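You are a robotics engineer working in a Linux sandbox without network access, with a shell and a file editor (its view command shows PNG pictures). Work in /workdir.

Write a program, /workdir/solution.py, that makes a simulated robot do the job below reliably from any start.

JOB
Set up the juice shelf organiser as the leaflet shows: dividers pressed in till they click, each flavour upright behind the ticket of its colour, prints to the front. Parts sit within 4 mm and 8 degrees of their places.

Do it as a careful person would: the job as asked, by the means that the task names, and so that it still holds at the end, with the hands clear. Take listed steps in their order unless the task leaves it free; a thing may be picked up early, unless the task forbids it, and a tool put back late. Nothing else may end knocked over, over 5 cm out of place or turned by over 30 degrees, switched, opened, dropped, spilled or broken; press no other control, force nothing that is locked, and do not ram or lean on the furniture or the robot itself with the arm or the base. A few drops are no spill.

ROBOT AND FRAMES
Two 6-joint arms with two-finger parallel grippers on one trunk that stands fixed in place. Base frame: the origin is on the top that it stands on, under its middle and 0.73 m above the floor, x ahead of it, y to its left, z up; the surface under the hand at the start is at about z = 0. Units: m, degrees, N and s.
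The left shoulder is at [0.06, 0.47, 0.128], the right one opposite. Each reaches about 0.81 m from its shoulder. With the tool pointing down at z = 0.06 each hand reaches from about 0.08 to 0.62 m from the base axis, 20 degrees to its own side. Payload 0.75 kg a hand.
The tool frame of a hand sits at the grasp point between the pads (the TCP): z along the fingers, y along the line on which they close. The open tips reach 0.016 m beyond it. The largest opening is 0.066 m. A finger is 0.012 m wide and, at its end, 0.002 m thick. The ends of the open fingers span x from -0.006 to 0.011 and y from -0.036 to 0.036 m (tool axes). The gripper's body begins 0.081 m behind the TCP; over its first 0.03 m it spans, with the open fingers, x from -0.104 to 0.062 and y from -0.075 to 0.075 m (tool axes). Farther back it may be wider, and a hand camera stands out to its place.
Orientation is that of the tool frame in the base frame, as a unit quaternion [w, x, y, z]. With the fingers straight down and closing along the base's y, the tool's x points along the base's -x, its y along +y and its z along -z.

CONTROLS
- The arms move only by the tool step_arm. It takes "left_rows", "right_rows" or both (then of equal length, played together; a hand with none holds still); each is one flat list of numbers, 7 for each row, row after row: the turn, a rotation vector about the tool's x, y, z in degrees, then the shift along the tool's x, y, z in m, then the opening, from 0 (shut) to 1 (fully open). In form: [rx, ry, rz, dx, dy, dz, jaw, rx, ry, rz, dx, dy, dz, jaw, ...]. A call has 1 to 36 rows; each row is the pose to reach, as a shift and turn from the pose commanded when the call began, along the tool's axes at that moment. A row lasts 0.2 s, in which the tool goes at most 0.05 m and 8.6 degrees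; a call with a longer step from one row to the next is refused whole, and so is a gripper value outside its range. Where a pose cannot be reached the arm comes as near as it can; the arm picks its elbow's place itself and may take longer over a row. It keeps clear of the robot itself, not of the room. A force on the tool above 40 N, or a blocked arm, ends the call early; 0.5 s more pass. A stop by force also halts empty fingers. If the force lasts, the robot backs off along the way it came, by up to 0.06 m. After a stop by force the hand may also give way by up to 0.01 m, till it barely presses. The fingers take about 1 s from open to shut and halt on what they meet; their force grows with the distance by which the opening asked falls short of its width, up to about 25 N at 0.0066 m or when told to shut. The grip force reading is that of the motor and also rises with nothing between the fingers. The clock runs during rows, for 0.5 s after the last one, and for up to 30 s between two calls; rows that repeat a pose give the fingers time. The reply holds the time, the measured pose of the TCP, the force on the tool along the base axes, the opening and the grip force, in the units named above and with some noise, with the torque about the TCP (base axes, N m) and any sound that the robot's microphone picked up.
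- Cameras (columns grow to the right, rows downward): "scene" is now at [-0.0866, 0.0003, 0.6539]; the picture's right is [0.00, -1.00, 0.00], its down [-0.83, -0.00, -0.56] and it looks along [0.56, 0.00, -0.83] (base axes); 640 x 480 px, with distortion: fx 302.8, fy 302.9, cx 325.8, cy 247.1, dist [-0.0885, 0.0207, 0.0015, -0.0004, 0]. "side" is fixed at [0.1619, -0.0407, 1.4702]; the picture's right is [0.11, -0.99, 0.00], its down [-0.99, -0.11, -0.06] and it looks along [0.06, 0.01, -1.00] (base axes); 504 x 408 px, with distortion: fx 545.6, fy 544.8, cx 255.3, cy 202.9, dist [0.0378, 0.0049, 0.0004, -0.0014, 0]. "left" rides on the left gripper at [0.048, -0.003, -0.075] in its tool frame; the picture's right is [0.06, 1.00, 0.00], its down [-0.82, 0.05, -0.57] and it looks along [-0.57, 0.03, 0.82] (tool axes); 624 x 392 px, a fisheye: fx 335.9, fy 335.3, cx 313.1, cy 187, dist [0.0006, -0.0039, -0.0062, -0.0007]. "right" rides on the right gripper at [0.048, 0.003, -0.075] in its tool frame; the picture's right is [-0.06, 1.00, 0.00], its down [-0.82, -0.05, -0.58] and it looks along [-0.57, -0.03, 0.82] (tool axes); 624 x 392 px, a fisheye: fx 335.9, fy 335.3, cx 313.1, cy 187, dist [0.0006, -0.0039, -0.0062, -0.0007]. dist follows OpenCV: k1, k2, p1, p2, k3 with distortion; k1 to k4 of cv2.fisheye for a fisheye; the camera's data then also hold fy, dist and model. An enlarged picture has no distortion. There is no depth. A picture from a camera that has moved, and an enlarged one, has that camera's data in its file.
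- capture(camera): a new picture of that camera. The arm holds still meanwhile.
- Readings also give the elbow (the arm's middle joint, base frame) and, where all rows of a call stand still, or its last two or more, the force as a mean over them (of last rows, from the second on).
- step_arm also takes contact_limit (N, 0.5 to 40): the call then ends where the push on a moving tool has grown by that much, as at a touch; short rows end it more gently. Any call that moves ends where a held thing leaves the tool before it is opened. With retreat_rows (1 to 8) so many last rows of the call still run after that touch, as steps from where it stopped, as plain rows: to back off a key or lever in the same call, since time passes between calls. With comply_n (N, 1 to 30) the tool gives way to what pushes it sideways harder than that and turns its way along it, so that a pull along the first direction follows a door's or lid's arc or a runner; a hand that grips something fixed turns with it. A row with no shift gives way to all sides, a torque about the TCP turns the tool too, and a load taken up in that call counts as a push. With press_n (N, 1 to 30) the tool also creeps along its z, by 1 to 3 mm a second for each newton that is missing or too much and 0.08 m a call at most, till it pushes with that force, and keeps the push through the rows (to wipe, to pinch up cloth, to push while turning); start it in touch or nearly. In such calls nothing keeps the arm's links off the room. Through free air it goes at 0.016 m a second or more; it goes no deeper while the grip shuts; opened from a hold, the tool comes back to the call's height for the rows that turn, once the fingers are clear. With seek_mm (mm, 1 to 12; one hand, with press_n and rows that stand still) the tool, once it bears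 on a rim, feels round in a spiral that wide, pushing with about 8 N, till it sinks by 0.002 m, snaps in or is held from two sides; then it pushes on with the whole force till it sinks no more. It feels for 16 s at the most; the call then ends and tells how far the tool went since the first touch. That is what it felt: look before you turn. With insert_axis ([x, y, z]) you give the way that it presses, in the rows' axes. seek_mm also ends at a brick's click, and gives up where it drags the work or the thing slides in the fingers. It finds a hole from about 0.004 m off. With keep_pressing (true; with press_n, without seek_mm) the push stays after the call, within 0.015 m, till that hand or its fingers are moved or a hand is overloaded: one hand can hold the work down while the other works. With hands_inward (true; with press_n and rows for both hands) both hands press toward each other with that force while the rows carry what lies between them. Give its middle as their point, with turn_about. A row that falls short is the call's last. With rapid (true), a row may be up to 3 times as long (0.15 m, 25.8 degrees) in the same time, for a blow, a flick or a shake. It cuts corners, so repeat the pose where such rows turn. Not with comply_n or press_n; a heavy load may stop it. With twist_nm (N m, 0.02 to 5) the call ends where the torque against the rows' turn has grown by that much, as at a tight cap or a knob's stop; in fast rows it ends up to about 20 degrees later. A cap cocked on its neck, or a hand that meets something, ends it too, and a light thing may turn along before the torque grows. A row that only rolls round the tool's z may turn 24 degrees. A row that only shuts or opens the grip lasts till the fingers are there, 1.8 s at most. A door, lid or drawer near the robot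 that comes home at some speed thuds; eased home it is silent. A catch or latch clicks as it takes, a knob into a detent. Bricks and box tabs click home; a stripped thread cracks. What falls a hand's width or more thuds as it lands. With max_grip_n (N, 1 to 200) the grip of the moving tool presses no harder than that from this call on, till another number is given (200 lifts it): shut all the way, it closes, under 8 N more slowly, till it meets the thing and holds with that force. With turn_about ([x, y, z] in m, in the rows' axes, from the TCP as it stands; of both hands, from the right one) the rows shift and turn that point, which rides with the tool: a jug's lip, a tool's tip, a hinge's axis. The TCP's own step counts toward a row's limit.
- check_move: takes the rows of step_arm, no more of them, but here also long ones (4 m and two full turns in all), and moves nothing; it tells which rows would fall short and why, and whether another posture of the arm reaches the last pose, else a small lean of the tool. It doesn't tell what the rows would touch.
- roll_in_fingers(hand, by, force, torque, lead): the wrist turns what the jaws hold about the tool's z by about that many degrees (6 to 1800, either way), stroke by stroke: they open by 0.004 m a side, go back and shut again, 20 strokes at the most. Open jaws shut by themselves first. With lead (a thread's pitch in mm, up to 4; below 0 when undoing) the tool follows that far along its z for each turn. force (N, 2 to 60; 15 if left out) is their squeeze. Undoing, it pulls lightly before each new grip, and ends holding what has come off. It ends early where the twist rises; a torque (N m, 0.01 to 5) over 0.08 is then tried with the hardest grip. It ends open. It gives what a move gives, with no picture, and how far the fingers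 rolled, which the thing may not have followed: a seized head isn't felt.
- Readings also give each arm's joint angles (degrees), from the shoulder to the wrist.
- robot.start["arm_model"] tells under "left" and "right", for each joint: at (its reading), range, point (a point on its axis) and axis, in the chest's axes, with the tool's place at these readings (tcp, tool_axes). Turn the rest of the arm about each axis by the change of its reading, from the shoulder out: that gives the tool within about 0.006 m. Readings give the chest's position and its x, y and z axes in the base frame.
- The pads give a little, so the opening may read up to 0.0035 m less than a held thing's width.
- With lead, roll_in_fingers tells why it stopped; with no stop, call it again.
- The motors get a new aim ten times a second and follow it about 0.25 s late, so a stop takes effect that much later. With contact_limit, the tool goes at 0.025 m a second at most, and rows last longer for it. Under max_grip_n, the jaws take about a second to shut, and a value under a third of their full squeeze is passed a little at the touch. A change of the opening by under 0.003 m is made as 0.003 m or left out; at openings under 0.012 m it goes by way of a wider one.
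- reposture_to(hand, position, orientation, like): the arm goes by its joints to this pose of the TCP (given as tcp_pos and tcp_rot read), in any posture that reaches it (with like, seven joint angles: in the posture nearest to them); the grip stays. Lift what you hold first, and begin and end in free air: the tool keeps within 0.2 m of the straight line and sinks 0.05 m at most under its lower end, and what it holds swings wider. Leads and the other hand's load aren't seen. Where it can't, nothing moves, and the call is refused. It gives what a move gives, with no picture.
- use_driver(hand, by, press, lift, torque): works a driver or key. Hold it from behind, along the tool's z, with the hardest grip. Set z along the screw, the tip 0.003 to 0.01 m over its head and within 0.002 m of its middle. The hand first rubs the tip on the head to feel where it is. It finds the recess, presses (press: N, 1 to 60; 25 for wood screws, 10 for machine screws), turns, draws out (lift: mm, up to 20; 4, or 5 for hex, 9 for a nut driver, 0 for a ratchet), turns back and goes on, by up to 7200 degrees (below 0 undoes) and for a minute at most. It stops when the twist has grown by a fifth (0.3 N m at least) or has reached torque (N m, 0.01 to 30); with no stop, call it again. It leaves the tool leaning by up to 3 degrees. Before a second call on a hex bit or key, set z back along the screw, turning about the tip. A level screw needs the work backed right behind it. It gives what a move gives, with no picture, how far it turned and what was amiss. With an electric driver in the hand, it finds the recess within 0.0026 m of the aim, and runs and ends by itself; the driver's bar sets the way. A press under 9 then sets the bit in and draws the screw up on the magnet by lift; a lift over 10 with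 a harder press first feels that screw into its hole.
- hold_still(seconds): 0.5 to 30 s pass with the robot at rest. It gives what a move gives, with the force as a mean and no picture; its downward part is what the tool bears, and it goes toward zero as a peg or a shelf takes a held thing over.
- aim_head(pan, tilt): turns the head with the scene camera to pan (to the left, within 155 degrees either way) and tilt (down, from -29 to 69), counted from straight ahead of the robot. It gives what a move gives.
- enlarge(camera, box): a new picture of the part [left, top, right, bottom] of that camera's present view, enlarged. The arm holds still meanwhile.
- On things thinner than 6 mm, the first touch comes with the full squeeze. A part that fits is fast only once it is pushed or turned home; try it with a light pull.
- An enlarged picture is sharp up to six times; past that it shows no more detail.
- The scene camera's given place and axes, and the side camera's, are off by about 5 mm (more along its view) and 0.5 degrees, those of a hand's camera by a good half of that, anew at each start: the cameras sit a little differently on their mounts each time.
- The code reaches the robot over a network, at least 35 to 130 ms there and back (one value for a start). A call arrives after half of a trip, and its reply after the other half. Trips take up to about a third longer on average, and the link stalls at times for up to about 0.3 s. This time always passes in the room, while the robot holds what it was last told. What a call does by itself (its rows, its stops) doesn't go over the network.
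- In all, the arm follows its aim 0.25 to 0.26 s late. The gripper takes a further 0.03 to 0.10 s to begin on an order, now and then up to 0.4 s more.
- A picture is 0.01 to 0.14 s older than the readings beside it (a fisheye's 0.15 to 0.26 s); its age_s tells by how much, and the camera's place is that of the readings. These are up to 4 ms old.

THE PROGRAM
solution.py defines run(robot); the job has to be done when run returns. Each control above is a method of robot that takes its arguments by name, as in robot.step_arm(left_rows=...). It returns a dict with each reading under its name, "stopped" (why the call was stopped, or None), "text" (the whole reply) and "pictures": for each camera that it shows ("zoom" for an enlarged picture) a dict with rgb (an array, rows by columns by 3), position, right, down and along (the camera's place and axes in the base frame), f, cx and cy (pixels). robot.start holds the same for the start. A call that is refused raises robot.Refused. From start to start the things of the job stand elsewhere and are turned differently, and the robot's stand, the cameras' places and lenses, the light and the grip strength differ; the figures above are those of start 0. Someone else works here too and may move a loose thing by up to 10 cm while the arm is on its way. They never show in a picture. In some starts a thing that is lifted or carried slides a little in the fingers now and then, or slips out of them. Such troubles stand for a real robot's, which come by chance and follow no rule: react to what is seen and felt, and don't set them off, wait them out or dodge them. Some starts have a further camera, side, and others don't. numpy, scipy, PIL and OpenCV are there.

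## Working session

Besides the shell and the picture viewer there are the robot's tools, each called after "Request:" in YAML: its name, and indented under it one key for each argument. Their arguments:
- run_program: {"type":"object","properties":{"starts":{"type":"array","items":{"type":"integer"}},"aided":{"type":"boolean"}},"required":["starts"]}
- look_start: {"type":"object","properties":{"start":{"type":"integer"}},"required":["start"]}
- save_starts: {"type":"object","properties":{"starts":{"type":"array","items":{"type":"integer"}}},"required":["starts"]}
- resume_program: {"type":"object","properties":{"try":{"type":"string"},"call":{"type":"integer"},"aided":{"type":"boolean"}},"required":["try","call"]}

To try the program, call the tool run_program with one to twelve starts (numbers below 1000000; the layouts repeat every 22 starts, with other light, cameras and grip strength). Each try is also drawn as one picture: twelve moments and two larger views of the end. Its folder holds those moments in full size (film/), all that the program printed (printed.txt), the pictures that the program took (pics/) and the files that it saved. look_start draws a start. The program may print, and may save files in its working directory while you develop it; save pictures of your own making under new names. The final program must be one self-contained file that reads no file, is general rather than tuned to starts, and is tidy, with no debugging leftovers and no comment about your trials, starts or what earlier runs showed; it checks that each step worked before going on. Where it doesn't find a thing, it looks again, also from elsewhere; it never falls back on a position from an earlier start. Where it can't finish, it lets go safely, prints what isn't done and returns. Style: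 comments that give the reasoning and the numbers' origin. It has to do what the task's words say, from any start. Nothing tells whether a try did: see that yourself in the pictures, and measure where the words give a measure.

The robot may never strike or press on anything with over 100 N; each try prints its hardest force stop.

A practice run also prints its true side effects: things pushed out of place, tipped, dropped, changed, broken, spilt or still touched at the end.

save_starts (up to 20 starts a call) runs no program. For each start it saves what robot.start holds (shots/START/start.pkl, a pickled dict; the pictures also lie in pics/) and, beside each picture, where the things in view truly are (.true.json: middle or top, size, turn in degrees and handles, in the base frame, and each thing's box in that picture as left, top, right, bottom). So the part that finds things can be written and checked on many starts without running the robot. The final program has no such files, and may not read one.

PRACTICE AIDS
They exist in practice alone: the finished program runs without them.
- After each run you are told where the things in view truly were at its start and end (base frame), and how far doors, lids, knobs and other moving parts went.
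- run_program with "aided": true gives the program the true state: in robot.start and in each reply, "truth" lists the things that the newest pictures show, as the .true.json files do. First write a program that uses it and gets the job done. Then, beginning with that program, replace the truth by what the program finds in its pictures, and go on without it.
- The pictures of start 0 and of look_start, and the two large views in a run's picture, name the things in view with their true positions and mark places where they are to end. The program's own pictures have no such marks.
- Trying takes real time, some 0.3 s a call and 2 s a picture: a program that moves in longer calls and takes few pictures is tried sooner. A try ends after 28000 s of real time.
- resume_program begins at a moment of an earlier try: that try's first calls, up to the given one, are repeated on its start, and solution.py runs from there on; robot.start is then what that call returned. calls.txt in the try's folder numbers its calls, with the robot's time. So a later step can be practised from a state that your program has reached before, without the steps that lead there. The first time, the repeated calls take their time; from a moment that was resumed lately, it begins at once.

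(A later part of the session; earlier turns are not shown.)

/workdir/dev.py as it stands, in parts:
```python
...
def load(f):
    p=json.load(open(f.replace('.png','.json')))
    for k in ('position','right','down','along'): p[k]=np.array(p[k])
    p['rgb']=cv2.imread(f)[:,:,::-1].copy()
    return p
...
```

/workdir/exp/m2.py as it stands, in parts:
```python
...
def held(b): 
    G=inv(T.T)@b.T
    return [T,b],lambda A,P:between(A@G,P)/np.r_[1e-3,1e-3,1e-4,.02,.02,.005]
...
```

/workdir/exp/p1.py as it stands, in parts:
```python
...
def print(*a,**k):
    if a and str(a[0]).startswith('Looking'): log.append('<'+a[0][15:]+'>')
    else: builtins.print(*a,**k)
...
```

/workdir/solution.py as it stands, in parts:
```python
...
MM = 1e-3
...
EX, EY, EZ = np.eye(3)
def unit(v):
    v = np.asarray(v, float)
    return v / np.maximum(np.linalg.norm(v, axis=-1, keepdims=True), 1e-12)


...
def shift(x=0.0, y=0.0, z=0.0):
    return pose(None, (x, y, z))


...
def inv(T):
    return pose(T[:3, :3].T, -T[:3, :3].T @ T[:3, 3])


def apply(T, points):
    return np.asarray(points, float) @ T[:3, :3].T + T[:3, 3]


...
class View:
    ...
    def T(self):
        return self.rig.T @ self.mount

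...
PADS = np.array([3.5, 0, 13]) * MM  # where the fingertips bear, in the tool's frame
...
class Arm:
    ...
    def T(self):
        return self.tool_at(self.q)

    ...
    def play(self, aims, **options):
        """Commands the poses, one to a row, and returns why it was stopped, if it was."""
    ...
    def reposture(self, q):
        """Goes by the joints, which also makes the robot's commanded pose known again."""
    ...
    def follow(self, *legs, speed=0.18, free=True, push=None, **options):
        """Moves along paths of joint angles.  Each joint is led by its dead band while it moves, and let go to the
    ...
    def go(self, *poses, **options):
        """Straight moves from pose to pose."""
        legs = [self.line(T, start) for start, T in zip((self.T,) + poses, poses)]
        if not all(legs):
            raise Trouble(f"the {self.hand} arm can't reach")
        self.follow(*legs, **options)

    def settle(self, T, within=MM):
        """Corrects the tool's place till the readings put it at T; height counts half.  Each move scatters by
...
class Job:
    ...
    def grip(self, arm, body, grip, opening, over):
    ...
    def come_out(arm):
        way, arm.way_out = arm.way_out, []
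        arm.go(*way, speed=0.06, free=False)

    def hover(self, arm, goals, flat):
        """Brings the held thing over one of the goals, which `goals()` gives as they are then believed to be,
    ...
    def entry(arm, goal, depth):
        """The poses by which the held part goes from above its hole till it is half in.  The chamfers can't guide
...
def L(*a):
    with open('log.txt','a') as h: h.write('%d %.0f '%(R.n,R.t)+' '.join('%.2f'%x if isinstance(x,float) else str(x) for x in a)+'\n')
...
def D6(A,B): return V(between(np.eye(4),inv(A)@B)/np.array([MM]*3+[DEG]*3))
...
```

```bash
cd /workdir; cat src/i_plan.py; cat src/c_parts.py; ls runs/021_start20/snap | tr '\n' ' '
```

```text
# ------------------------------------------------------------------ grips

# The tool's pose in the thing's frame, the width between the pads, how much less good it is than the best,
# and whether the thing may be set into the deck with it.
Grip = collections.namedtuple("Grip", "tool width cost final")
# How a hand gets to a thing and away with it: its opening, how far it backs off empty, the shifts that lift the
# thing clear, and how tight all that is.
Access = collections.namedtuple("Access", "opening back lifts cost")
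Move = collections.namedtuple("Move", "cost arm body grip goal access")

# Where each part can be pinched: the point (mm), the closing axis, the width (mm), the cost, and whether final.
# Pads on the edges of a plate are set 2 mm towards one face, so that the tips stay off the top if it lies flat.
PINCHES = {
    CARTON: [((0, 0, 99), EX, 46.5, 0, True), ((0, 0, 99), EY, 37, 0.3, False)] +
            [((0, 0, z), axis, width, cost, False) for z, cost in ((64, 0.3), (54, 0.5), (22, 0.5))
             for axis, width in ((EX, 46), (EY, 37))],
    STOP: [((0, -12, 62), EY, 4, 0, True), ((0, -12, 60), EX, 36, 0.4, True), ((0, -3, 25), EX, 6, 0.5, True)] +
          [((x, -12, 62), EY, 4, 0.2, True) for x in (-8, 8)] +
          [((0, y, z), EX, 36, 0.7, True) for y in (-13.5, -10.2) for z in (60, 42)] +
          [((0, 0, 5), EX, 16, 1.0, False), ((0, 4, 13), EX, 36, 1.0, False), ((0, 0, 5), EY, 22, 1.0, False)],
    DIVIDER: [((0, 0, 35), EX, 4, 0, True)],
    TICKET: [((0, 0, 32), EY, 4, 0, True)],
}
# A carton of 0.2 kg needs 2 N or so; a hard grip would dent it.
SQUEEZE = collections.defaultdict(lambda: 200, {CARTON: 9})


@functools.lru_cache(maxsize=None)
def grips(shape):
    """Each pinch from all round its closing axis, as far as the fingers and the palm stay clear of the thing."""
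    found, thing = [], Pieces([Body(shape, np.eye(4))])
    for point, axis, width, cost, final in PINCHES[shape]:
        first = -EZ if axis[2] == 0 else -EX
        for y, angle in itertools.product((axis, -axis), np.radians(np.arange(0, 360, 10))):
            z = rot(axis * angle) @ first
            R = np.array([np.cross(y, z), y, z]).T
            tool = pose(R, np.array(point) * MM - R @ PADS)
            if min(thing.gap(hand_bodies(tool, (width + more) * MM)) for more in (2, 8)) > 0:
                found.append(Grip(tool, width * MM, cost, final and z[2] < -math.cos(52 * DEG)))
    return found


def stance_costs(arm, shape, poses, tools):
    """How awkward it is for an arm to have a thing at some poses with the tool at some poses on it, whatever is
    around; infinite where it can't be.  The two arrays are broadcast against each other."""
    tools = poses @ tools
    lean = np.arccos(np.clip(-tools[..., 2, 2], -1, 1))
    spare = np.minimum(arm.spare(tools), arm.spare(shift(z=0.035) @ tools))
    # Pads hardly resist a swing, so a carton has to hang under them or be held at its middle.
    lever = np.linalg.norm((tools @ np.r_[PADS, 1] - poses @ np.r_[shape.middle, 1])[..., :2], axis=-1)
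    possible = (lean < 72 * DEG) & (spare > 0) & ((lever < 11 * MM) | (shape is not CARTON))
    return np.where(possible, lean_cost(lean) + 0.6 * np.maximum(0, 1 - spare / (15 * DEG)), math.inf)


def lean_cost(lean):
    return 0.6 * (lean / (45 * DEG)) ** 2


def access(space, body, grip, T, plays):
    """The Access to a thing at T, or None.  The fingers open by the best of the `plays` on each side."""
    arm, tool, own = space.arm, T @ grip.tool, Pieces([body.at(T)])
    q = arm.joints(tool)
    if q is None or space.gap(q, grip.width) < 0.2 * MM or space.arm_gap(q) < 4 * MM:
        return None

    def reached(pose_):
        there = arm.joints(pose_)
        return there is not None and np.abs(there - q).max() < 60 * DEG and space.arm_gap(there) > 4 * MM

    openings = [min(FULL_OPENING, grip.width + 2 * play * MM) for play in plays]
    room = [min(space.hand_gap(tool, w), (w - grip.width) / 2, own.gap(hand_bodies(tool, w)) + 2 * MM) for w in openings]
    opening, gap = next((w, r) for w, r in zip(openings, room) if r > max(room) - 0.4 * MM)
    if gap < 0.2 * MM:
        return None
    for back in np.array([15, 30, 45, 60, 80, 100, 125]) * MM:
        there = tool @ shift(z=-back)
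        free = min(space.hand_gap(there, opening), own.gap(hand_bodies(there, opening)) + 2 * MM)
        if free < min(gap, 2 * MM) - MM or not reached(there):
            return None
        if back > 0.04 and free > 11 * MM:
            break
    else:
        return None

    def gaps(offset):
        moved = shift(*offset)
        return space.things.each_gap(hand_bodies(moved @ tool, grip.width) + [body.at(moved @ T)])

    # Nothing may come nearer to the thing than it is to begin with, or than 2 mm, give or take 1 mm.
    floor = np.minimum(gaps(0 * EZ), 2 * MM) - MM
    sideways = [rot(EZ * (yaw_of(T) + k * math.pi / 2)) @ EX * 0.02 for k in range(4)]
    for up in np.array([14, 27, 40, 54, 75, 100, 135])[:, None] * MM * EZ:
        if (gaps(up) < floor).any() or not reached(shift(*up) @ tool):
            return None
        for lifts in [[up]] + [[up, up + step] for step in sideways] if up[2] > 0.02 else ():
            if gaps(lifts[-1]).min() > 11.5 * MM and (len(lifts) == 1 or (gaps(sum(lifts) / 2) >= floor).all() and
                                                      reached(shift(*lifts[-1]) @ tool)):
                return Access(opening, back, lifts, 0.25 * max(0, 5 - gap / MM))
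    return None


# ------------------------------------------------------------------ choosing moves

TAKING, LEAVING = (9, 6, 4, 2.5), (4, 2.5)  # mm of play on each side of a thing


class Planner:
    def __init__(self, world):
        self.world = world
        self.failures = collections.Counter()  # makes the next try a different one

    def best(self, bodies, goals, final, arms=None, without=()):
        """The best Move of one of the bodies to one of the goals (cost, pose), or None."""
        extras, poses = np.array([cost for cost, _ in goals]), np.reshape([T for _, T in goals], (-1, 4, 4))
        takes = []
        for arm, body in itertools.product(arms or self.world.arms, bodies if goals else ()):
            if arm.held is not body and (arm.held or body not in self.world.things):
                continue
            choices = [arm.grip] if arm.held else [grip for grip in grips(body.shape) if grip.final or not final]
            tools, costs = np.array([grip.tool for grip in choices]), np.zeros(len(choices))
            if not arm.held:
                # Of equal grips, that is better which the hand is already turned for.
                turned = np.arccos(np.clip((np.sum(arm.T[:3, :3] * (body.T @ tools)[:, :3, :3], (1, 2)) - 1) / 2, -1, 1))
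                costs = (stance_costs(arm, body.shape, body.T, tools) + 0.3 * np.minimum(1, turned / (30 * DEG)) +
                         [grip.cost + self.failures[body, id(grip)] for grip in choices])
            space = self.world.own_space(arm, body, *without)
            takes += [(costs[k] + extras + stance_costs(arm, body.shape, poses, tools[k]), space, body, choices[k])
                      for k in np.flatnonzero(costs < math.inf)]
        best, tried = Move(math.inf, *[None] * 5), 0
        for costs, space, body, grip in sorted(takes, key=lambda take: take[0].min()):
            if costs.min() >= best.cost or tried > 50:
                break
            way = None if space.arm.held else access(space, body, grip, body.T, TAKING)
            if way or space.arm.held:
                costs, tried = costs + (way.cost if way else 0), tried + 1
                for k in np.argsort(costs)[:12]:
                    there = costs[k] < best.cost and access(space, body, grip, poses[k], LEAVING)
                    if there and costs[k] + there.cost < best.cost:
                        best = Move(costs[k] + there.cost, space.arm, body, grip, poses[k], way)
        return best if best.arm else None

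    def free_poses(self, body, ups, kept_clear):
        """Poses of a thing, each with a cost, that have room around them and lie wholly on the top or on one plate."""
        world, cell = self.world, 5 * MM
        origin = np.array([REACHED[0][0], REACHED[1][0]])
        taken = np.zeros([int(np.ptp(span) / cell) for span in REACHED[::-1]], np.uint8)
        pedestals = [arm.bodies()[0] for arm in world.arms]
        for other in world.bodies(body) + world.fixed + pedestals + list(kept_clear):
            for k, solid in enumerate(other.shape.solids):
                hull = cv2.convexHull(np.round((apply(other.T, solid.core)[:, :2] - origin) / cell).astype(np.int32))
                if k == 0 and other in (world.tray, world.board):
                    cv2.polylines(taken, [hull], True, 1)
                else:
                    cv2.fillConvexPoly(taken, hull, 1)
        distances = cv2.distanceTransform(1 - taken, cv2.DIST_L2, 5) * cell

        def room(points):
            return lookup(distances, (np.reshape(points, (1, -1, 2)) - origin) / cell).min()

        # Both arms work well within these bounds, and the cloths lie beyond them.
        spots = sorted((15 * max(0, 0.08 - room((x, y))) + 1.5 * math.dist((x, y), body.middle[:2]), x, y)
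                       for x, y in itertools.product(np.arange(0.12, 0.47, 0.01), np.arange(-0.38, 0.385, 0.01))
                       if room((x, y)) > 0.032 and 0.2 < min(math.dist((x, y), arm.shoulder[:2, 3]) for arm in world.arms) < 0.5)
        chosen, poses = [], []
        for cost, x, y in spots:
            if len(chosen) < 10 and all(math.dist((x, y), other) > 0.06 for other in chosen):
                chosen.append((x, y))
                for R in turns_about_z(ups, 30):
                    place = np.array([x, y, level_at((x, y), world.flats) - (body.shape.rim @ R[2]).min()])
                    T = pose(R, place - R @ body.shape.middle * [1, 1, 0])
                    moved = apart(T, body.T)[0] > 0.02 or apart(T, body.T)[1] > 20 * DEG
                    if moved and room(apply(T, body.shape.rim[::5])[:, :2]) > 0.01:
                        poses.append((cost, T))
        return poses

    def raising_costs(self, body, poses):
        """How awkward it would be to stand a thing up again if it lay at each of some poses."""
        handy = [grip for grip in grips(body.shape) if grip.tool[2, 2] < -0.6]
        tools, spaces = np.array([grip.tool for grip in handy]), [self.world.own_space(arm, body) for arm in self.world.arms]
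        own = [grip.cost + lean_cost(math.acos(min(1, -grip.tool[2, 2]))) for grip in handy]
        for T in poses:
            costs = np.array([own + stance_costs(space.arm, body.shape, T, tools) for space in spaces])
            costs[:, np.abs(tools[:, :3, 1] @ T[2, :3]) > 0.3] = math.inf  # one finger would have to get under it
            best = zip(*np.unravel_index(np.argsort(costs, axis=None)[:4], costs.shape))
            yield next((costs[a, k] for a, k in best if costs[a, k] < 2.5 and all(
                spaces[a].hand_gap(T @ tools[k] @ shift(z=-back), handy[k].width + 0.012) > 2 * MM for back in (0, 0.05))), math.inf)

    def aside(self, body, kept_clear=(), without=(), arms=None):
        """A Move that stands a thing on a free spot, or failing that, lays it down so that it can be stood up."""
        move = self.best([body], self.free_poses(body, [EZ], kept_clear), False, arms, without)
        if not move:
            goals = self.free_poses(body, face_ups(body.shape), kept_clear)
            costs = self.raising_costs(body, [T for _, T in goals])
            move = self.best([body], [(a + b, T) for (a, T), b in zip(goals, costs) if b < math.inf], False, arms, without)
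        return move

    def in_the_way(self, move, loose):
        """Those of the loose things that the hand or its load would meet on a move."""
        swept = []
        for T in (move.body.T, move.goal):
            tool = T @ move.grip.tool
            for step in np.linspace(0, 0.06, 4):
                swept += hand_bodies(tool @ shift(z=-step), min(FULL_OPENING, move.grip.width + 8 * MM))
                swept += [move.body.at(shift(z=step) @ T)]
        return Pieces(loose).near(swept, 8 * MM)

    def burdens(self, body, loose):
        """The loose things that lie or lean on a body."""
        touching = Pieces([b for b in loose if b is not body]).near([body], 3 * MM)
        return [b for b in touching if unsteadiness(b, [f for f in self.world.flats if f is not body]) > 2 * MM]

    # -- the deck

    @staticmethod
    def work_places():
        """Poses of the deck, with costs, in which both arms reach all of it with the tool nearly upright: its long
        side points away from the robot, midway between the shoulders and as near as the head's post allows."""
        return [(4 * abs(x - 0.22) + 12 * abs(y - 0.005) + abs(yaw) / 40 + 0.3 * flip,
                 flat_pose(x, y, 0, yaw * DEG + flip * math.pi))
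                for x in (0.205, 0.22, 0.24) for y in (-0.01, 0.005, 0.02) for yaw in (-12, 0, 12) for flip in (0, 1)]

    def deck_way(self, loose):
        """The poses along which to slide the deck to a work place, and the loose things that are in the way."""
        world, start, options = self.world, self.world.deck.T, []
        riders = [b for b in world.things if b.on is world.deck and b not in loose]
        hard = Pieces(world.bodies(world.deck, *loose, *riders) + world.fixed)
        floor = np.minimum(hard.each_gap([world.deck]), 9 * MM) - 2 * MM
        for cost, goal in self.work_places():
            angle = wrap(yaw_of(goal) - yaw_of(start))
            for pivot in (None, goal[:2, 3], start[:2, 3], (0.22, -0.03), (0.22, 0.03), (0.27, 0), (0.32, 0)):
                way = [start, goal] if pivot is None else [start, *(flat_pose(*pivot, 0, yaw_of(T)) for T in (start, goal)), goal]
                length = sum(apart(a, b)[0] for a, b in zip(way, way[1:]))
                options.append((cost + 0.25 * abs(angle) + length, way))
        best = (math.inf, None, [])
        for cost, way in sorted(options, key=lambda o: o[0]):
            if cost >= best[0]:
                break
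            poses = [nudge(a, between(a, b) * t) for a, b in zip(way, way[1:])
                     for t in np.linspace(0, 1, 2 + int((apart(a, b)[0] + 0.14 * apart(a, b)[1]) / 0.012))[1:]]
            if all((hard.each_gap([world.deck.at(T)]) >= floor).all() for T in poses):
                met = Pieces(loose).near([world.deck.at(T) for T in [start] + poses], 12 * MM)
                if cost + 0.8 * len(met) < best[0]:
                    best = (cost + 0.8 * len(met), poses, met)
        return best[1:]

    def deck_grip(self, poses, loose):
        """An arm and a Grip for sliding the deck, and the loose things that are in the hand's way.
        The fingers go 9 mm into two of the sockets, or pinch a divider that has clicked in."""
        world, deck = self.world, self.world.deck
        choices = [Grip(shift(x * MM, 36 * MM, 10 * MM) @ turn(EX, lean * DEG) @ pointing_down(0, 0, 0, side * math.pi / 2) @
                        shift(*-PADS), 49.4 * MM, abs(lean) / 20, False)
                   for x in (-33, 33) for side in (-1, 1) for lean in (0, -10, 10, -20, 20)]
        options = [(arm, grip, None) for arm in world.arms for grip in choices]
        for body in world.things:
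            if body.on is deck and body.shape is DIVIDER and body not in loose:
                options += [(arm, grip._replace(tool=inv(deck.T) @ body.T @ grip.tool, cost=1), body)
                            for arm in world.arms for grip in grips(DIVIDER) if grip.tool[2, 2] < -0.9]
        found = []
        for arm, grip, handle in options:
            opening = grip.width + 7 * MM
            tools = [T @ grip.tool for T in [shift(z=0.05) @ deck.T, deck.T] + poses[::2] + [shift(z=0.05) @ poses[-1]]]
            path = [arm.joints(T) for T in tools]
            if any(q is None for q in path) or np.abs(np.diff(path, axis=0)).max() > 40 * DEG:
                continue
            riders = [b for b in world.things if b.on is deck and b not in loose]
            space = world.own_space(arm, deck, *loose, *riders)
            if (Pieces([b for b in riders if b is not handle]).gap(hand_bodies(tools[1], opening)) > MM and
                    all(space.gap(q, opening) > 3 * MM for q in path)):
                met = Pieces(loose).near([b for T in tools for b in hand_bodies(T, opening)], 8 * MM)
                spare = arm.spare(np.array(tools)).min()
                found.append((grip.cost + 2 * len(met) + max(0, 1 - spare / (20 * DEG)), arm, grip, met))
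        return min(found, key=lambda f: f[0])[1:] if found else None
# ------------------------------------------------------------------ the things of the job
# Sizes are in millimetres and were measured in enlarged pictures of the parts.  Every part has its origin in the
# middle of its underside, z up and its front towards -y, as it will stand in the deck.

LANES = (-66, 0, 66)
SLOTS = (-99, -33, 33, 99)
FLAVOURS = ("guava", "litchi", "orange")
HOLDER_SOCKETS = ((85, -25), (85, 45), (85, 115))
RACK_SLOTS = (3, -33, -69, -105)
BAR_SLOTS = (75, 0, -75)


def ring_lines(middle, u, v, sides):
    """A light disc, drawn on the face that looks along u x v."""
    m, u, v = (np.array(a, float) * MM for a in (middle, u, v))
    rim = [math.cos(a) * u + math.sin(a) * v for a in np.linspace(0, 2 * math.pi, sides + 1)]
    return [(m + a, m + b, unit(np.cross(u, v)), unit(a + b), 1) for a, b in zip(rim, rim[1:])]


def deck_shape():
    lines = []
    for x in LANES:
        for side in (-14, 14):
            lines += frame_lines((x + side, 6, 16.2), (2, 0, 0), (0, 66, 0), 1)
        # The holes' dark walls begin under a chamfer of 1.6 mm.
        lines += frame_lines((x, -66, 14.4), (25.3, 0, 0), (0, 2.3, 0), -1)
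        lines += frame_lines((x, 36, 14.4), (8.3, 0, 0), (0, 11.3, 0), -1)
    for x in SLOTS:
        lines += frame_lines((x, 0, 14.4), (2.3, 0, 0), (0, 70.3, 0), -1)
    return Shape([block(-112, 112, -80, 80, 0, 16)], lines)


def tray_shape(stock=()):
    lines = [line for x, y in HOLDER_SOCKETS for line in frame_lines((x, y, 20.1), (9.9, 0, 0), (0, 12.9, 0), -1)]
    return Shape([block(-130, 130, -150, 150, 0, 8), block(-109, 109, -116, -94, 8, 22),
                  block(-113.3, 11.3, -12.4, 142.6, 8, 22), block(68, 102, -45, 135, 8, 20), *stock], lines, crisp=True)


def carton_shape(squeeze=(1, 1, 1)):
    """The body of a carton with its prints, scaled as a grip squeezes it."""
    lines, (w, d, _) = [], np.multiply(squeeze, (23, 18.5, 0))
    for s in (-1, 1):
        lines += ring_lines((0, d * s, 65), (-19 * squeeze[0] * s, 0, 0), (0, 0, 19), 16)
        lines += frame_lines((w * s, 0, 66), (0, 15 * squeeze[1] * s, 0), (0, 0, 19), 1)
        for a, b, n in (((2 - w, d, 25.5), (w - 2, d, 25.5), EY), ((w, 2 - d, 25.5), (w, d - 2, 25.5), EX)):
            lines.append((np.array(a) * [s, s, 1] * MM, np.array(b) * [s, s, 1] * MM, s * n, EZ, 1))
    return Shape([block(-w, w, -d, d, 0, 120, 1.8)], lines)


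def carton_marks():
    """Points on a carton with their normals, and whether each has the flavour's colour (1) or is pale (0)."""
    rows = [(x, y, 120, 0, 0, 1, 1) for x, y in ((0, 0), (-13, 11), (13, -11), (0, 10), (0, -10))]
    for s in (-1, 1):
        wide = [(x, z, 1) for x in (-17, 0, 17) for z in (33, 92, 114)] + [(-19, 14, 0), (19, 14, 0), (0, 4, 0)]
        wide += [(16 * math.cos(a), 65 + 16 * math.sin(a), 0) for a in np.radians([0, 135, 180, 225, 270, 315])]
        rows += [(-s * x, 18.5 * s, z, 0, s, 0, own) for x, z, own in wide]
        narrow = [(y, z, own) for y in (-10, 0, 10) for z, own in ((12, 0), (36, 1), (55, 0), (76, 0), (98, 1))]
        rows += [(23 * s, y, z, s, 0, 0, own) for y, z, own in narrow]
    return np.array(rows, float) * [MM, MM, MM, 1, 1, 1, 1]


def finger_shape(side):
    """One finger of a shut hand, in the tool's frame: the wedge of the last 50 mm, the loop and the carriage."""
    def piece(*levels):
        return Solid(np.array([(x, side * y, z) for z, xs, ys in levels for x in xs for y in ys]) * MM)

    wedge = ((16, (-1.4, 8.5), (-0.1, 1.4)), (-34, (-20.6, 18.5), (5.1, 23.8)))
    shape = Shape([piece(*wedge), piece(wedge[1], (-50, (-27, 28), (6.5, 27.5)), (-62, (-26, 28), (7, 27.5))),
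                   piece((-62, (-20, 20), (7, 27)), (-82, (-20, 20), (7, 27)))])
    # Only the wedge's straight edges are exact enough to measure by.
    shape.samples = shape.samples[(shape.samples[:, 16] == 0) & (shape.samples[:, 2] > -33 * MM)]
    return shape


def plate_across_y(half_thickness, outline):
    return Solid(np.array([(x, y, z) for x, z in outline for y in (-half_thickness, half_thickness)]) * MM)


DECK, TRAY, CARTON, CARTON_MARKS = deck_shape(), tray_shape(), carton_shape(), carton_marks()
BOARD = Shape([block(-130, 130, -150, 150, 0, 8)], crisp=True)
WOOD_PATCH = Shape(BOARD.solids, shade=1)
DIVIDER = Shape([prism(2, [(-69.5, 0.5), (69.5, 0.5), (69.5, 35.8), (53.8, 51.5), (-53.8, 51.5), (-69.5, 35.8)], 0.5)],
                fewest=12)
TICKET = Shape([block(-25, 25, -2, 2, 0, 46, 0.5)], fewest=12)
STOCKED = tray_shape([Solid(part.solids[0].core + np.array([x, y, 8]) * MM, 0.5 * MM)
                      for part, xs, y in ((DIVIDER, RACK_SLOTS, 65), (TICKET, BAR_SLOTS, -105)) for x in xs])
STOP = Shape([block(-18, 18, -14, -10, 10.5, 72.5, 1), block(-18, 18, -14, 14, 10.5, 15.5, 1),
              block(-8, 8, -11, 11, 0, 12, 1), prism(3, [(-11, 14), (12.3, 14), (12.3, 15.5), (-11, 55)], 0.7)],
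             shade=-1)
# An A3 sheet; its dark rectangle is the view from above, with the lanes' colours in it.
LEAFLET = Shape([block(-210, 210, 0, 3, 0, 297)], frame_lines((150.5, 0, 65), (45.5, 0, 0), (0, 0, 32.5), -1) +
                [line for x in (-150, 50) for line in frame_lines((x, 0, 74), (50.3, 0, 0), (0, 0, 65.5))] +
                frame_lines((150, 0, 74), (50.3, 0, 0), (0, 0, 65.5))[::2])
LEAFLET_LEAN = 30 * DEG
FINGERS = {side: finger_shape(side) for side in (-1, 1)}
# The rail, the body, the hand camera on its stalk, and the housing opposite on its bracket.
PALM = Shape([block(-28, 22, -75, 75, -106, -80), block(-40, 30, -23, 23, -140, -86),
              plate_across_y(9, [(40, -85), (51, -74), (62, -85), (51, -96), (22, -93), (22, -85)]),
              plate_across_y(23, [(-76, -143), (-61, -118), (-101, -95), (-118, -123)]),
              block(-72, -38, -15, 15, -138, -113)])


def column(radius, z0, z1):
    """An upright eight-sided block, in millimetres."""
    angles = np.radians(22.5 + 45 * np.arange(8))
    return Solid(np.array([(1.083 * radius * math.cos(a), 1.083 * radius * math.sin(a), z)
                           for a in angles for z in (z0, z1)]) * MM)


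# The rest of the robot, a little larger than it looks in the scene camera.
WRIST = Shape([column(38, -228, -140)])
FOREARM = Shape([block(-32, 32, -36, 36, -28, 275)])
UPPER_ARM = Shape([block(-28, 28, -38, 38, -25, 325), block(-28, 92, -38, 38, 268, 332)])
PEDESTAL = Shape([column(103, 0, 12), column(72, 0, 84), column(54, 84, 158), block(-200, -60, -58, 58, 0, 76)])
POST_FOOT, POST = Shape([column(53, 0, 45)]), Shape([column(22, 0, 600)])
WALL = Shape([block(-1000, 1000, 185, 300, 0, 900)])  # from the leaflet's foot
113.pkl 133.pkl 153.pkl 173.pkl 191.pkl 213.pkl 238.pkl 298.pkl 310.pkl 347.pkl 366.pkl 399.pkl 414.pkl 467.pkl 504.pkl 523.pkl 546.pkl 581.pkl 605.pkl 626.pkl 649.pkl 668.pkl 693.pkl 70.pkl 706.pkl 92.pkl 
```

```bash
cd /workdir; cat > exp/q1.py <<'E'
import json,glob
for s in range(22):
    t=json.load(open(glob.glob(f'shots/{s}/pics/*scene*.true.json')[0]))
    t=t if isinstance(t,list) else t.get('things',t)
    o=[]
    for x in t:
        if x['name'] in('lane deck',) or 'tray' in x['name'] or 'board' in x['name']:
            o.append('%s (%.2f,%.2f) %.0f'%(x['name'][-5:],*x['centre'][:2],x['yaw']))
    print(s,' | '.join(o))
E
python3 exp/q1.py; sed -n '/^21[3-9]\|^2[2-9][0-9] /p' runs/021_start20/log.txt | cut -c1-150 | head -60
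```

```text
0  deck (0.38,0.01) 37
1  deck (0.32,0.04) -61
2  deck (0.34,0.04) 19
3  deck (0.31,-0.09) 3
4  deck (0.27,0.01) -38
5  deck (0.40,-0.10) -101
6  deck (0.30,0.09) 13
7  deck (0.38,0.00) 172
8  deck (0.27,0.01) 69
9  deck (0.28,0.03) -7
10  deck (0.34,-0.04) -31
11  deck (0.29,-0.06) 84
12  deck (0.34,0.04) -80
13  deck (0.29,0.06) 16
14  deck (0.38,-0.05) 157
15  deck (0.32,0.03) -10
16  deck (0.29,0.01) 88
17  deck (0.31,0.02) 159
18  deck (0.30,0.04) 24
19  deck (0.30,0.03) -100
20  deck (0.24,-0.01) 95
21  deck (0.37,0.05) -93
213 510  check back stop True 0.0 mm 0.0 deg TRUE [65.4 34.2 42.0] yaw 0 tilt 0
213 510 -- snap
216 523  look tray [-0.3 -1.8 0.0 0.0 0.0 0.1] local [-0.0 0.3 -0.5 0.2 0.0 0.0] sup 0.86 215
216 523  look_at guava ticket [-0.2 -1.7 0.2 0.0 -0.1 0.1] share 0.78
216 523 grip left guava ticket [207.8 233.3 31.2] at [0.0 0.0 32.0] w 4 lean 0 open 22
219 531  gripped 2.9 [0.0 -0.2 -0.0 0.0 0.1 -0.0]
222 541  look deck [-4.5 -0.6 0.0 0.0 0.0 0.3] local [0.5 -0.1 3.8 -0.1 -0.3 0.0] sup 0.62 301
222 541  in_hand guava ticket [0.3 0.0 -4.1 -0.0 0.4 0.0] share 0.59 views 1 open 2.9
231 566    f 0 [1.7 -0.9 6.2 -0.2 0.3 0.2] [3.3 -17.4 0.5]
232 568    f 5 [1.5 -0.2 5.2 -0.6 0.0 0.1] [-0.3 5.0 8.7]
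233 571    f 12 [1.2 1.3 -4.3 0.5 -0.1 0.1] [-0.1 5.3 0.7]
234 573  lower guava ticket True [169.3 -67.7 4.0] lean 1 [1.9 1.0 -3.4 0.4 -0.2 0.1]
237 577  look deck [2.2 0.7 0.0 0.0 0.0 -0.0] local [0.0 -0.1 -0.4 -0.1 -0.0 -0.0] sup 0.85 352
238 577  check guava ticket True 0.0 mm 0.0 deg TRUE [-65.8 -65.5 27.0] yaw 0 tilt 0
238 577 -- snap
240 585  look tray [-0.7 0.8 0.0 0.0 0.0 -0.1] local [0.3 0.4 0.4 0.3 -0.2 0.0] sup 0.89 318
240 585  look_at litchi ticket [-1.0 1.0 -0.0 0.0 -0.0 -0.1] share 0.72
240 585 grip left litchi ticket [207.2 384.3 31.0] at [0.0 0.0 32.0] w 4 lean 0 open 22
245 597  gripped 2.9 [-0.0 -0.1 0.9 0.0 -0.2 0.1]
248 607  look deck [0.1 -0.6 0.0 0.0 0.0 -0.0] local [-0.1 -0.0 -0.8 -0.0 0.0 0.0] sup 0.77 301
248 607  in_hand litchi ticket [0.5 -0.1 0.2 -0.1 0.3 0.0] share 0.61 views 1 open 2.9
252 622    f 0 [1.3 -1.4 10.9 -0.4 0.4 0.0] [5.3 -13.6 2.3]
252 622  lower litchi ticket False [236.8 -57.8 4.0] lean 0 [1.3 -1.4 10.9 -0.4 0.4 0.0]
255 627  look deck [0.0 0.7 0.0 0.0 0.0 0.0] local [-0.2 0.1 -0.9 0.0 0.1 -0.0] sup 0.74 297
255 627  in_hand litchi ticket [0.0 0.0 -0.2 0.0 0.6 -0.1] share 0.68 views 1 open 2.9
257 630  look deck [0.3 -0.6 0.0 0.0 0.0 -0.2] local [-0.1 -0.2 0.3 -0.1 0.1 0.0] sup 0.81 426
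257 630  in_hand litchi ticket [0.1 0.0 -0.1 0.0 0.1 -0.1] share 0.67 views 1 open 2.9
259 632  look deck [-0.1 0.2 0.0 0.0 0.0 0.1] local [-0.0 0.0 0.5 0.0 0.0 -0.0] sup 0.74 422
259 632  in_hand litchi ticket [0.0 -0.0 -0.0 -0.0 0.0 -0.0] share 0.69 views 1 open 2.9
269 659    f 0 [1.1 -1.8 14.8 -0.7 0.1 -0.3] [5.2 -12.1 6.6]
269 659  lower litchi ticket False [236.9 -57.5 4.0] lean 1 [1.1 -1.8 14.8 -0.7 0.1 -0.3]
272 665  look deck [-0.0 0.1 0.0 0.0 0.0 -0.0] local [-0.1 -0.1 -0.5 -0.1 0.1 0.0] sup 0.87 420
272 665  in_hand litchi ticket [-0.2 -0.0 -5.2 0.0 -0.4 0.2] share 0.59 views 1 open 2.9
274 668  look deck [0.0 0.2 0.0 0.0 0.0 0.1] local [-0.1 0.1 -1.3 0.0 0.0 -0.0] sup 0.77 294
274 668  in_hand litchi ticket [-0.0 0.0 -0.1 -0.0 0.1 0.1] share 0.56 views 1 open 2.9
284 695    f 0 [0.7 -1.4 10.8 -0.6 0.0 -0.1] [6.1 -15.5 1.9]
284 695  lower litchi ticket False [237.0 -57.3 4.0] lean 1 [0.7 -1.4 10.8 -0.6 0.0 -0.1]
285 698 PRINT Looking again: the litchi ticket doesn't go in
298 705 survey missing []
298 705 -- snap
```

```bash
cd /workdir; cat > exp/x_ticket.py <<'E'
# ---- experiment: ticket insertion strategies
def _put(J,arm,seat=None,goal=None):
    W=J.world
    if arm.held.tint!='litchi': return _oldput(J,arm,seat,goal)
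    def err(G): return D6(G,arm.T@inv(arm.grip.tool))
    for strat,off in TRIALS:
        found=J.hover(arm,lambda:[(0,T) for T in seat.poses(W.deck)],W.deck)
        goal,way=found; G=goal; depth=seat.depth
        out=unit((goal[:3,3]-arm.shoulder[:3,3])*[1,1,0]); n=goal[:3,1]*np.sign(goal[:3,1]@out)
        goal=shift(*n*off*MM)@goal
        tool=goal@arm.grip.tool
        poses=[shift(*lift)@tool for lift in way.lifts[::-1]]
        arm.go(*poses,speed=0.05); arm.way_out=poses[::-1]
        arm.settle(poses[-1],1.2*MM)
        L('TRIAL',strat,off,'pads z %.1f'%(apply(arm.grip.tool,PADS)[2]/MM))
        if strat=='A':
            mouth,*inward=[T@arm.grip.tool for T in J.entry(arm,goal,depth)]
            arm.go(mouth,speed=.025); arm.settle(mouth); L('  mouth',err(G))
            arm.go(*inward,speed=0.02,free=False,push=0); L('  in',err(G))
            for N in (8,16):
                if arm.T[2,3]<inward[-1][2,3]+2*MM: break
                here=inward[-1].copy(); here[2,3]=arm.T[2,3]-MM
                arm.go(here,speed=.02,free=False,push=N); L('  push',N,err(G))
            arm.follow([arm.q],free=False)
        if strat=='B':
            mouth=shift(z=depth+3*MM)@tool
            arm.go(mouth,speed=.025); arm.settle(mouth); L('  mouth',err(G))
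            low=shift(z=depth-1.5*MM)@tool
            for N in (3,8,16):
                arm.go(low,speed=0.02,free=False,push=N); L('  push',N,err(G))
                if arm.T[2,3]<low[2,3]-2*MM: break
            arm.follow([arm.q],free=False)
        if strat=='S':
            mouth=shift(z=depth+2*MM)@tool
            arm.go(mouth,speed=.025); arm.settle(mouth); L('  mouth',err(G))
            arm.play([arm.aim]*8,press_n=8,seek_mm=4,insert_axis=(arm.T[:3,:3].T@-EZ).tolist()); L('  seek',err(G),[l for l in arm.reply['text'].splitlines() if 'seek' in l or 'felt' in l or 'touch' in l][:2])
        J.come_out(arm)
        if not arm.in_step: arm.reposture(arm.q)
    raise SystemError('done')
_oldput=Job.put; Job.put=_put
TRIALS=[('A',-.8),('B',-.8),('S',0),('A',-.8),('B',-.8),('S',2),('A',1),('B',1),('S',-2),('A',-2),('B',-2),('A',0),('B',0)]
E
./mk 9000 runs/021_start20/snap/238.pkl; cat exp/x_ticket.py >> solution.py
```

```text
(no output)
```

Request:
resume_program:
  try: "021_start20"
  call: 238
  aided: true

```text
start 20: the program ran to its end; ended at 745 s after 76 calls; force stops 0; side effects: lane ticket litchi is still touched; picture: runs/022_start20/film.png
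truly, at the start (base frame, m): lane deck middle [0.237, -0.007, 0.008], turned 95.0 degrees; back stop middle [0.436, 0.126, 0.018], turned 121.0 degrees; back stop middle [0.267, 0.182, 0.044], turned 110.0 degrees; back stop middle [0.268, 0.295, 0.044], turned 116.0 degrees; guava shelf ticket middle [0.215, 0.23, 0.031], turned -90.0 degrees; litchi shelf ticket middle [0.215, 0.38, 0.031], turned -90.0 degrees; orange shelf ticket middle [0.215, 0.305, 0.031], turned -90.0 degrees; guava drink carton middle [0.269, -0.337, 0.068], turned -48.0 degrees; litchi drink carton middle [0.178, -0.321, 0.068], turned -125.0 degrees; orange drink carton middle [0.18, -0.234, 0.068], turned 30.0 degrees; guava drink carton middle [0.383, -0.392, 0.068], turned 124.0 degrees; litchi drink carton middle [0.287, -0.221, 0.068], turned -42.0 degrees; orange drink carton middle [0.465, -0.376, 0.068], turned -155.0 degrees; lane divider middle [0.385, 0.41, 0.034], turned -90.0 degrees; lane divider middle [0.385, 0.374, 0.034], turned -90.0 degrees; lane divider middle [0.385, 0.338, 0.034], turned -90.0 degrees
truly, at the end (base frame, m): lane deck middle [0.233, 0.006, 0.008], turned 7.0 degrees; back stop middle [0.294, 0.049, 0.042], turned 7.0 degrees; back stop middle [0.162, 0.044, 0.045], turned 7.0 degrees; back stop middle [0.229, 0.041, 0.042], turned 8.0 degrees; guava shelf ticket middle [0.172, -0.046, 0.018], turned 7.0 degrees; litchi shelf ticket middle [0.275, 0.477, 0.256], turned 0.0 degrees; orange shelf ticket middle [0.214, 0.305, 0.031], turned -90.0 degrees; guava drink carton middle [0.269, -0.337, 0.068], turned -48.0 degrees; litchi drink carton middle [0.178, -0.321, 0.068], turned -125.0 degrees; orange drink carton middle [0.18, -0.234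, 0.068], turned 30.0 degrees; guava drink carton middle [0.383, -0.392, 0.068], turned 124.0 degrees; litchi drink carton middle [0.287, -0.221, 0.068], turned -42.0 degrees; orange drink carton middle [0.465, -0.376, 0.068], turned -155.0 degrees; lane divider middle [0.331, 0.018, 0.031], turned -173.0 degrees; lane divider middle [0.266, 0.01, 0.03], turned -173.0 degrees; lane divider middle [0.2, 0.002, 0.031], turned 7.0 degrees
Looking again: the left arm can't reach
^^^^^
  File "solution.py", line 2656, in _put
    found=J.hover(arm,lambda:[(0,T) for T in seat.poses(W.deck)],W.deck)
  File "solution.py", line 2294, in hover
    move = self.planner.best([body], goals(), False, [arm])
                                     ~~~~~^^
  File "solution.py", line 2656, in <lambda>
    found=J.hover(arm,lambda:[(0,T) for T in seat.poses(W.deck)],W.deck)
                                             ^^^^^^^^^^
AttributeError: 'NoneType' object has no attribute 'poses'

calls 314 robot 743 s wall 254 s mem 373 MB
```

```bash
cd /workdir; cut -c1-150 runs/022_start20/log.txt | head -70
```

```text
238 0 -- snap
240 586  look tray [-0.4 0.8 0.0 0.0 0.0 -0.1] local [0.3 0.4 0.3 0.2 -0.2 -0.0] sup 0.88 320
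240 586  look_at litchi ticket [-0.6 0.9 -0.1 -0.0 0.0 -0.1] share 0.65
240 586 grip left litchi ticket [207.2 383.9 30.9] at [0.0 0.0 32.0] w 4 lean 0 open 22
243 593  gripped 2.9 [-0.0 -0.4 1.4 0.4 0.2 -0.3]
246 603  look deck [0.5 0.7 0.0 0.0 0.0 -1.2] local [0.1 -0.0 -1.3 0.0 -0.0 0.0] sup 0.82 240
246 603  in_hand litchi ticket [0.5 -0.0 0.4 0.0 -0.2 0.0] share 0.57 views 1 open 2.9
248 606  look deck [-0.1 0.0 0.0 0.0 0.0 0.0] local [0.1 -0.0 -1.3 -0.0 -0.1 0.0] sup 0.86 419
248 606  in_hand litchi ticket [-0.0 0.1 -0.3 0.0 0.8 -0.2] share 0.66 views 1 open 2.9
253 618 TRIAL A -0.80 pads z 30.6
256 625   mouth [-1.3 1.0 19.3 0.1 4.9 0.2]
257 630   in [-0.1 0.5 3.6 -0.0 0.3 0.1]
261 638  look deck [-0.1 0.5 0.0 0.0 0.0 0.0] local [0.1 -0.1 -1.3 -0.0 -0.0 0.0] sup 0.85 426
261 638  in_hand litchi ticket [-0.0 -0.1 -4.3 -0.0 -0.7 0.2] share 0.61 views 1 open 2.9
264 646 TRIAL B -0.80 pads z 34.9
267 653   mouth [-0.4 1.4 14.5 0.1 -0.1 -0.0]
268 655   push 3 [-0.3 0.1 10.1 -0.2 -0.1 -0.1]
269 658   push 8 [-0.3 0.7 7.8 0.2 0.2 -0.1]
273 665  look deck [0.2 -0.1 0.0 0.0 0.0 0.0] local [-0.0 0.2 -1.5 0.1 0.0 -0.0] sup 0.84 427
273 665  in_hand litchi ticket [0.0 -0.0 -0.0 -0.0 -0.1 0.0] share 0.62 views 1 open 2.9
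274 669 TRIAL S 0 pads z 34.9
275 671   mouth [0.2 0.7 14.6 0.1 0.1 -0.2]
276 678 STOPPED step_arm stopped in row 8 (left hand): it sank and bears again, or is held from two sides; the commanded pose is now the measured one
276 678   seek [-0.3 -1.1 0.9 -1.3 0.7 -0.1] ['the left tool went since the first touch: [-0.0008, 0.0012, -0.0106]']
280 685  look deck [-0.1 0.0 0.0 0.0 0.0 -0.0] local [0.0 -0.0 -1.1 -0.0 -0.0 0.0] sup 0.86 424
280 685  in_hand litchi ticket [-0.0 -0.0 0.1 0.0 0.1 0.0] share 0.60 views 1 open 2.9
283 693 TRIAL A -0.80 pads z 34.8
286 700   mouth [-1.1 0.4 18.8 -0.2 5.1 -0.0]
287 705   in [-0.1 0.6 1.7 0.0 0.5 -0.1]
291 713  look deck [-0.0 0.1 0.0 0.0 0.0 0.0] local [0.1 -0.1 -1.2 -0.0 -0.0 -0.0] sup 0.80 422
291 713  in_hand litchi ticket [0.0 0.0 -0.0 -0.0 -0.0 0.0] share 0.58 views 1 open 2.9
295 723 TRIAL B -0.80 pads z 34.8
296 726   mouth [0.0 0.8 16.6 -0.3 -0.0 -0.1]
297 728   push 3 [-0.4 0.4 7.2 0.2 0.2 -0.0]
301 736  look deck [0.0 -0.1 0.0 0.0 0.0 -0.0] local [-0.3 0.0 -0.9 0.0 0.3 0.0] sup 0.76 414
301 736  in_hand litchi ticket [-0.0 0.1 -0.4 0.0 0.8 -0.1] share 0.66 views 1 open 2.9
301 736 PRINT Looking again: the left arm can't reach
314 743 survey missing ['guava ticket']
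314 743 -- snap
314 743 Traceback (most recent call last):
  File "solution.py", line 2646, in run
    cv2.setNumThreads(1); J=undump(RESUME,R); J.work(); print('Not done:',[s.name for s in J.to_do()])
                                              ~~~~~~^^
  File "solution.py", line 2500, in work
    self.fill(seats[0])
    ~~~~~~~~~^^^^^^^^^^
  File "solution.py", line 2437, in fill
    if self.set_aside(body):
       ~~~~~~~~~~~~~~^^^^^^
  File "solution.py", line 2412, in set_aside
    self.put(move.arm, goal=move.goal)
    ~~~~~~~~^^^^^^^^^^^^^^^^^^^^^^^^^^
  File "solution.py", line 2656, in _put
    found=J.hover(arm,lambda:[(0,T) for T in seat.poses(W.deck)],W.deck)
  File "solution.py", line 2294, in hover
    move = self.planner.best([body], goals(), False, [arm])
                                     ~~~~~^^
  File "solution.py", line 2656, in <lambda>
    found=J.hover(arm,lambda:[(0,T) for T in seat.poses(W.deck)],W.deck)
                                             ^^^^^^^^^^
AttributeError: 'NoneType' object has no attribute 'poses'
```

View /workdir/runs/022_start20/film.png

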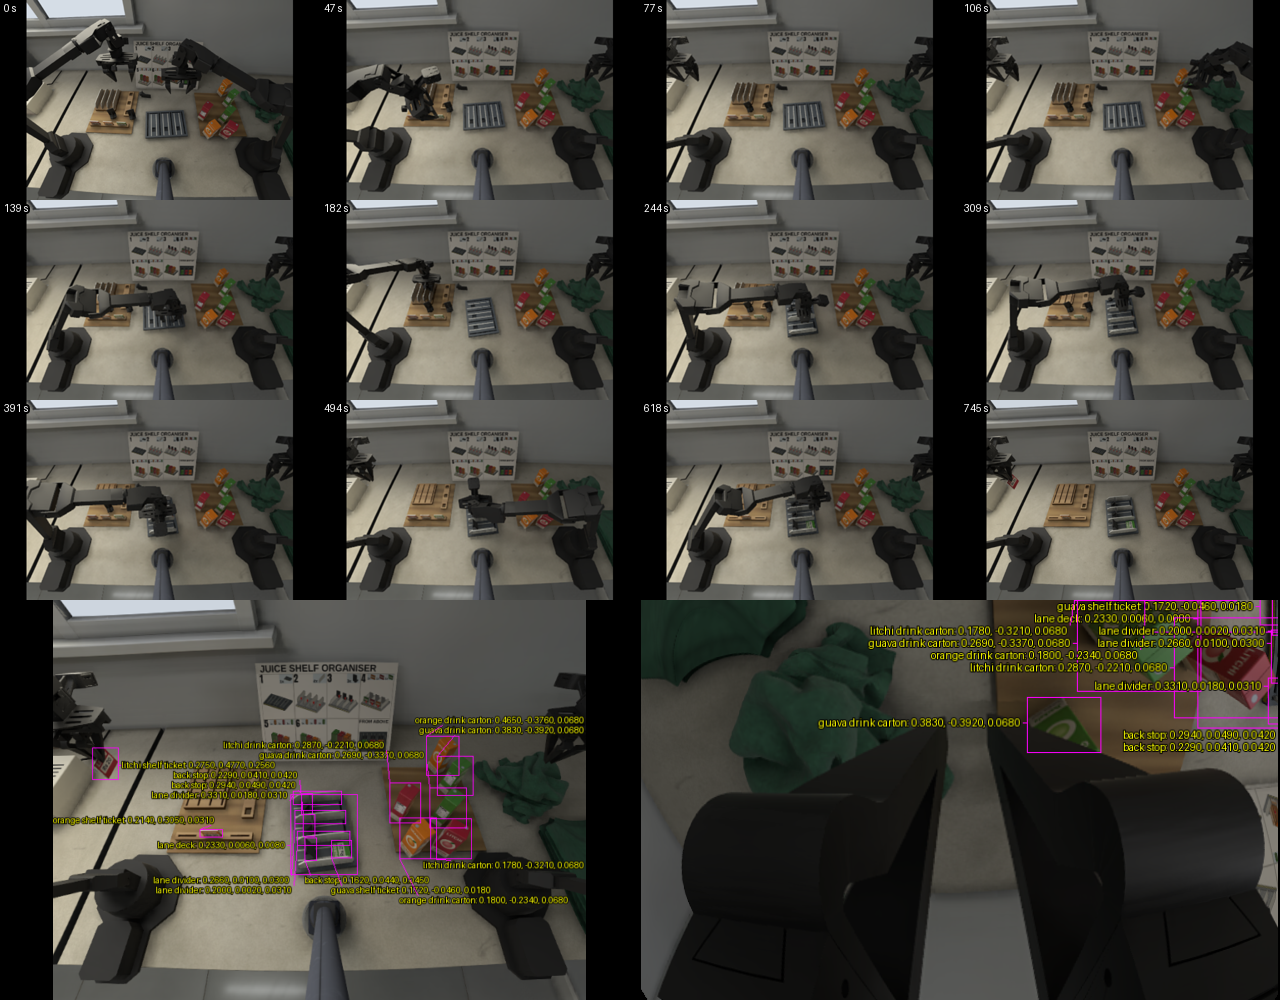

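```bash
cd /workdir; python3 - <<'E'
s=open('exp/x_ticket.py').read()
s=s.replace("    for strat,off in TRIALS:\n","    def trial(strat,off):\n")
s=s.replace("    raise SystemError('done')","""    for t in TRIALS:
        try: trial(*t)
        except Trouble as e:
            L('trouble',e)
            if arm.way_out:
                try: J.come_out(arm)
                except Trouble: pass
    raise SystemError('done')""")
s=s[:s.index('TRIALS=[')]+"TRIALS=[('S',2),('A',1),('B',1),('S',-2.5),('A',-2),('B',-2),('A',.5),('B',.5),('S',3.5),('A',1.8),('B',1.8),('S',1.5)]\n"
open('exp/x_ticket.py','w').write(s)
E
./mk 9000 runs/021_start20/snap/238.pkl; cat exp/x_ticket.py >> solution.py
```

```text
(no output)
```

Request:
resume_program:
  try: "021_start20"
  call: 238
  aided: true

```text
start 20: the program ran to its end; ended at 682 s after 37 calls; force stops 0; side effects: lane ticket litchi is still touched; picture: runs/023_start20/film.png
truly, at the start (base frame, m): lane deck middle [0.237, -0.007, 0.008], turned 95.0 degrees; back stop middle [0.436, 0.126, 0.018], turned 121.0 degrees; back stop middle [0.267, 0.182, 0.044], turned 110.0 degrees; back stop middle [0.268, 0.295, 0.044], turned 116.0 degrees; guava shelf ticket middle [0.215, 0.23, 0.031], turned -90.0 degrees; litchi shelf ticket middle [0.215, 0.38, 0.031], turned -90.0 degrees; orange shelf ticket middle [0.215, 0.305, 0.031], turned -90.0 degrees; guava drink carton middle [0.269, -0.337, 0.068], turned -48.0 degrees; litchi drink carton middle [0.178, -0.321, 0.068], turned -125.0 degrees; orange drink carton middle [0.18, -0.234, 0.068], turned 30.0 degrees; guava drink carton middle [0.383, -0.392, 0.068], turned 124.0 degrees; litchi drink carton middle [0.287, -0.221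, 0.068], turned -42.0 degrees; orange drink carton middle [0.465, -0.376, 0.068], turned -155.0 degrees; lane divider middle [0.385, 0.41, 0.034], turned -90.0 degrees; lane divider middle [0.385, 0.374, 0.034], turned -90.0 degrees; lane divider middle [0.385, 0.338, 0.034], turned -90.0 degrees
truly, at the end (base frame, m): lane deck middle [0.233, -0.004, 0.008], turned 7.0 degrees; back stop middle [0.293, 0.039, 0.042], turned 8.0 degrees; back stop middle [0.161, 0.033, 0.045], turned 7.0 degrees; back stop middle [0.228, 0.031, 0.042], turned 8.0 degrees; guava shelf ticket middle [0.173, -0.057, 0.018], turned 8.0 degrees; litchi shelf ticket middle [0.242, -0.068, 0.09], turned 8.0 degrees; orange shelf ticket middle [0.214, 0.305, 0.031], turned -90.0 degrees; guava drink carton middle [0.269, -0.337, 0.068], turned -48.0 degrees; litchi drink carton middle [0.178, -0.321, 0.068], turned -125.0 degrees; orange drink carton middle [0.18, -0.234, 0.068], turned 30.0 degrees; guava drink carton middle [0.383, -0.392, 0.068], turned 124.0 degrees; litchi drink carton middle [0.287, -0.221, 0.068], turned -42.0 degrees; orange drink carton middle [0.465, -0.376, 0.068], turned -155.0 degrees; lane divider middle [0.331, 0.009, 0.031], turned -172.0 degrees; lane divider middle [0.265, 0.0, 0.03], turned -172.0 degrees; lane divider middle [0.2, -0.009, 0.031], turned 7.0 degrees
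o_do()])
                                              ~~~~~~^^
  File "solution.py", line 2500, in work
    self.fill(seats[0])
    ~~~~~~~~~^^^^^^^^^^
  File "solution.py", line 2427, in fill
    if not self.put(move.arm, seat):
           ~~~~~~~~^^^^^^^^^^^^^^^^
  File "solution.py", line 2689, in _put
    try: trial(*t)
         ~~~~~^^^^
  File "solution.py", line 2657, in trial
    goal,way=found; G=goal; depth=seat.depth
    ^^^^^^^^
TypeError: cannot unpack non-iterable NoneType object

calls 275 robot 682 s wall 189 s mem 150 MB
```

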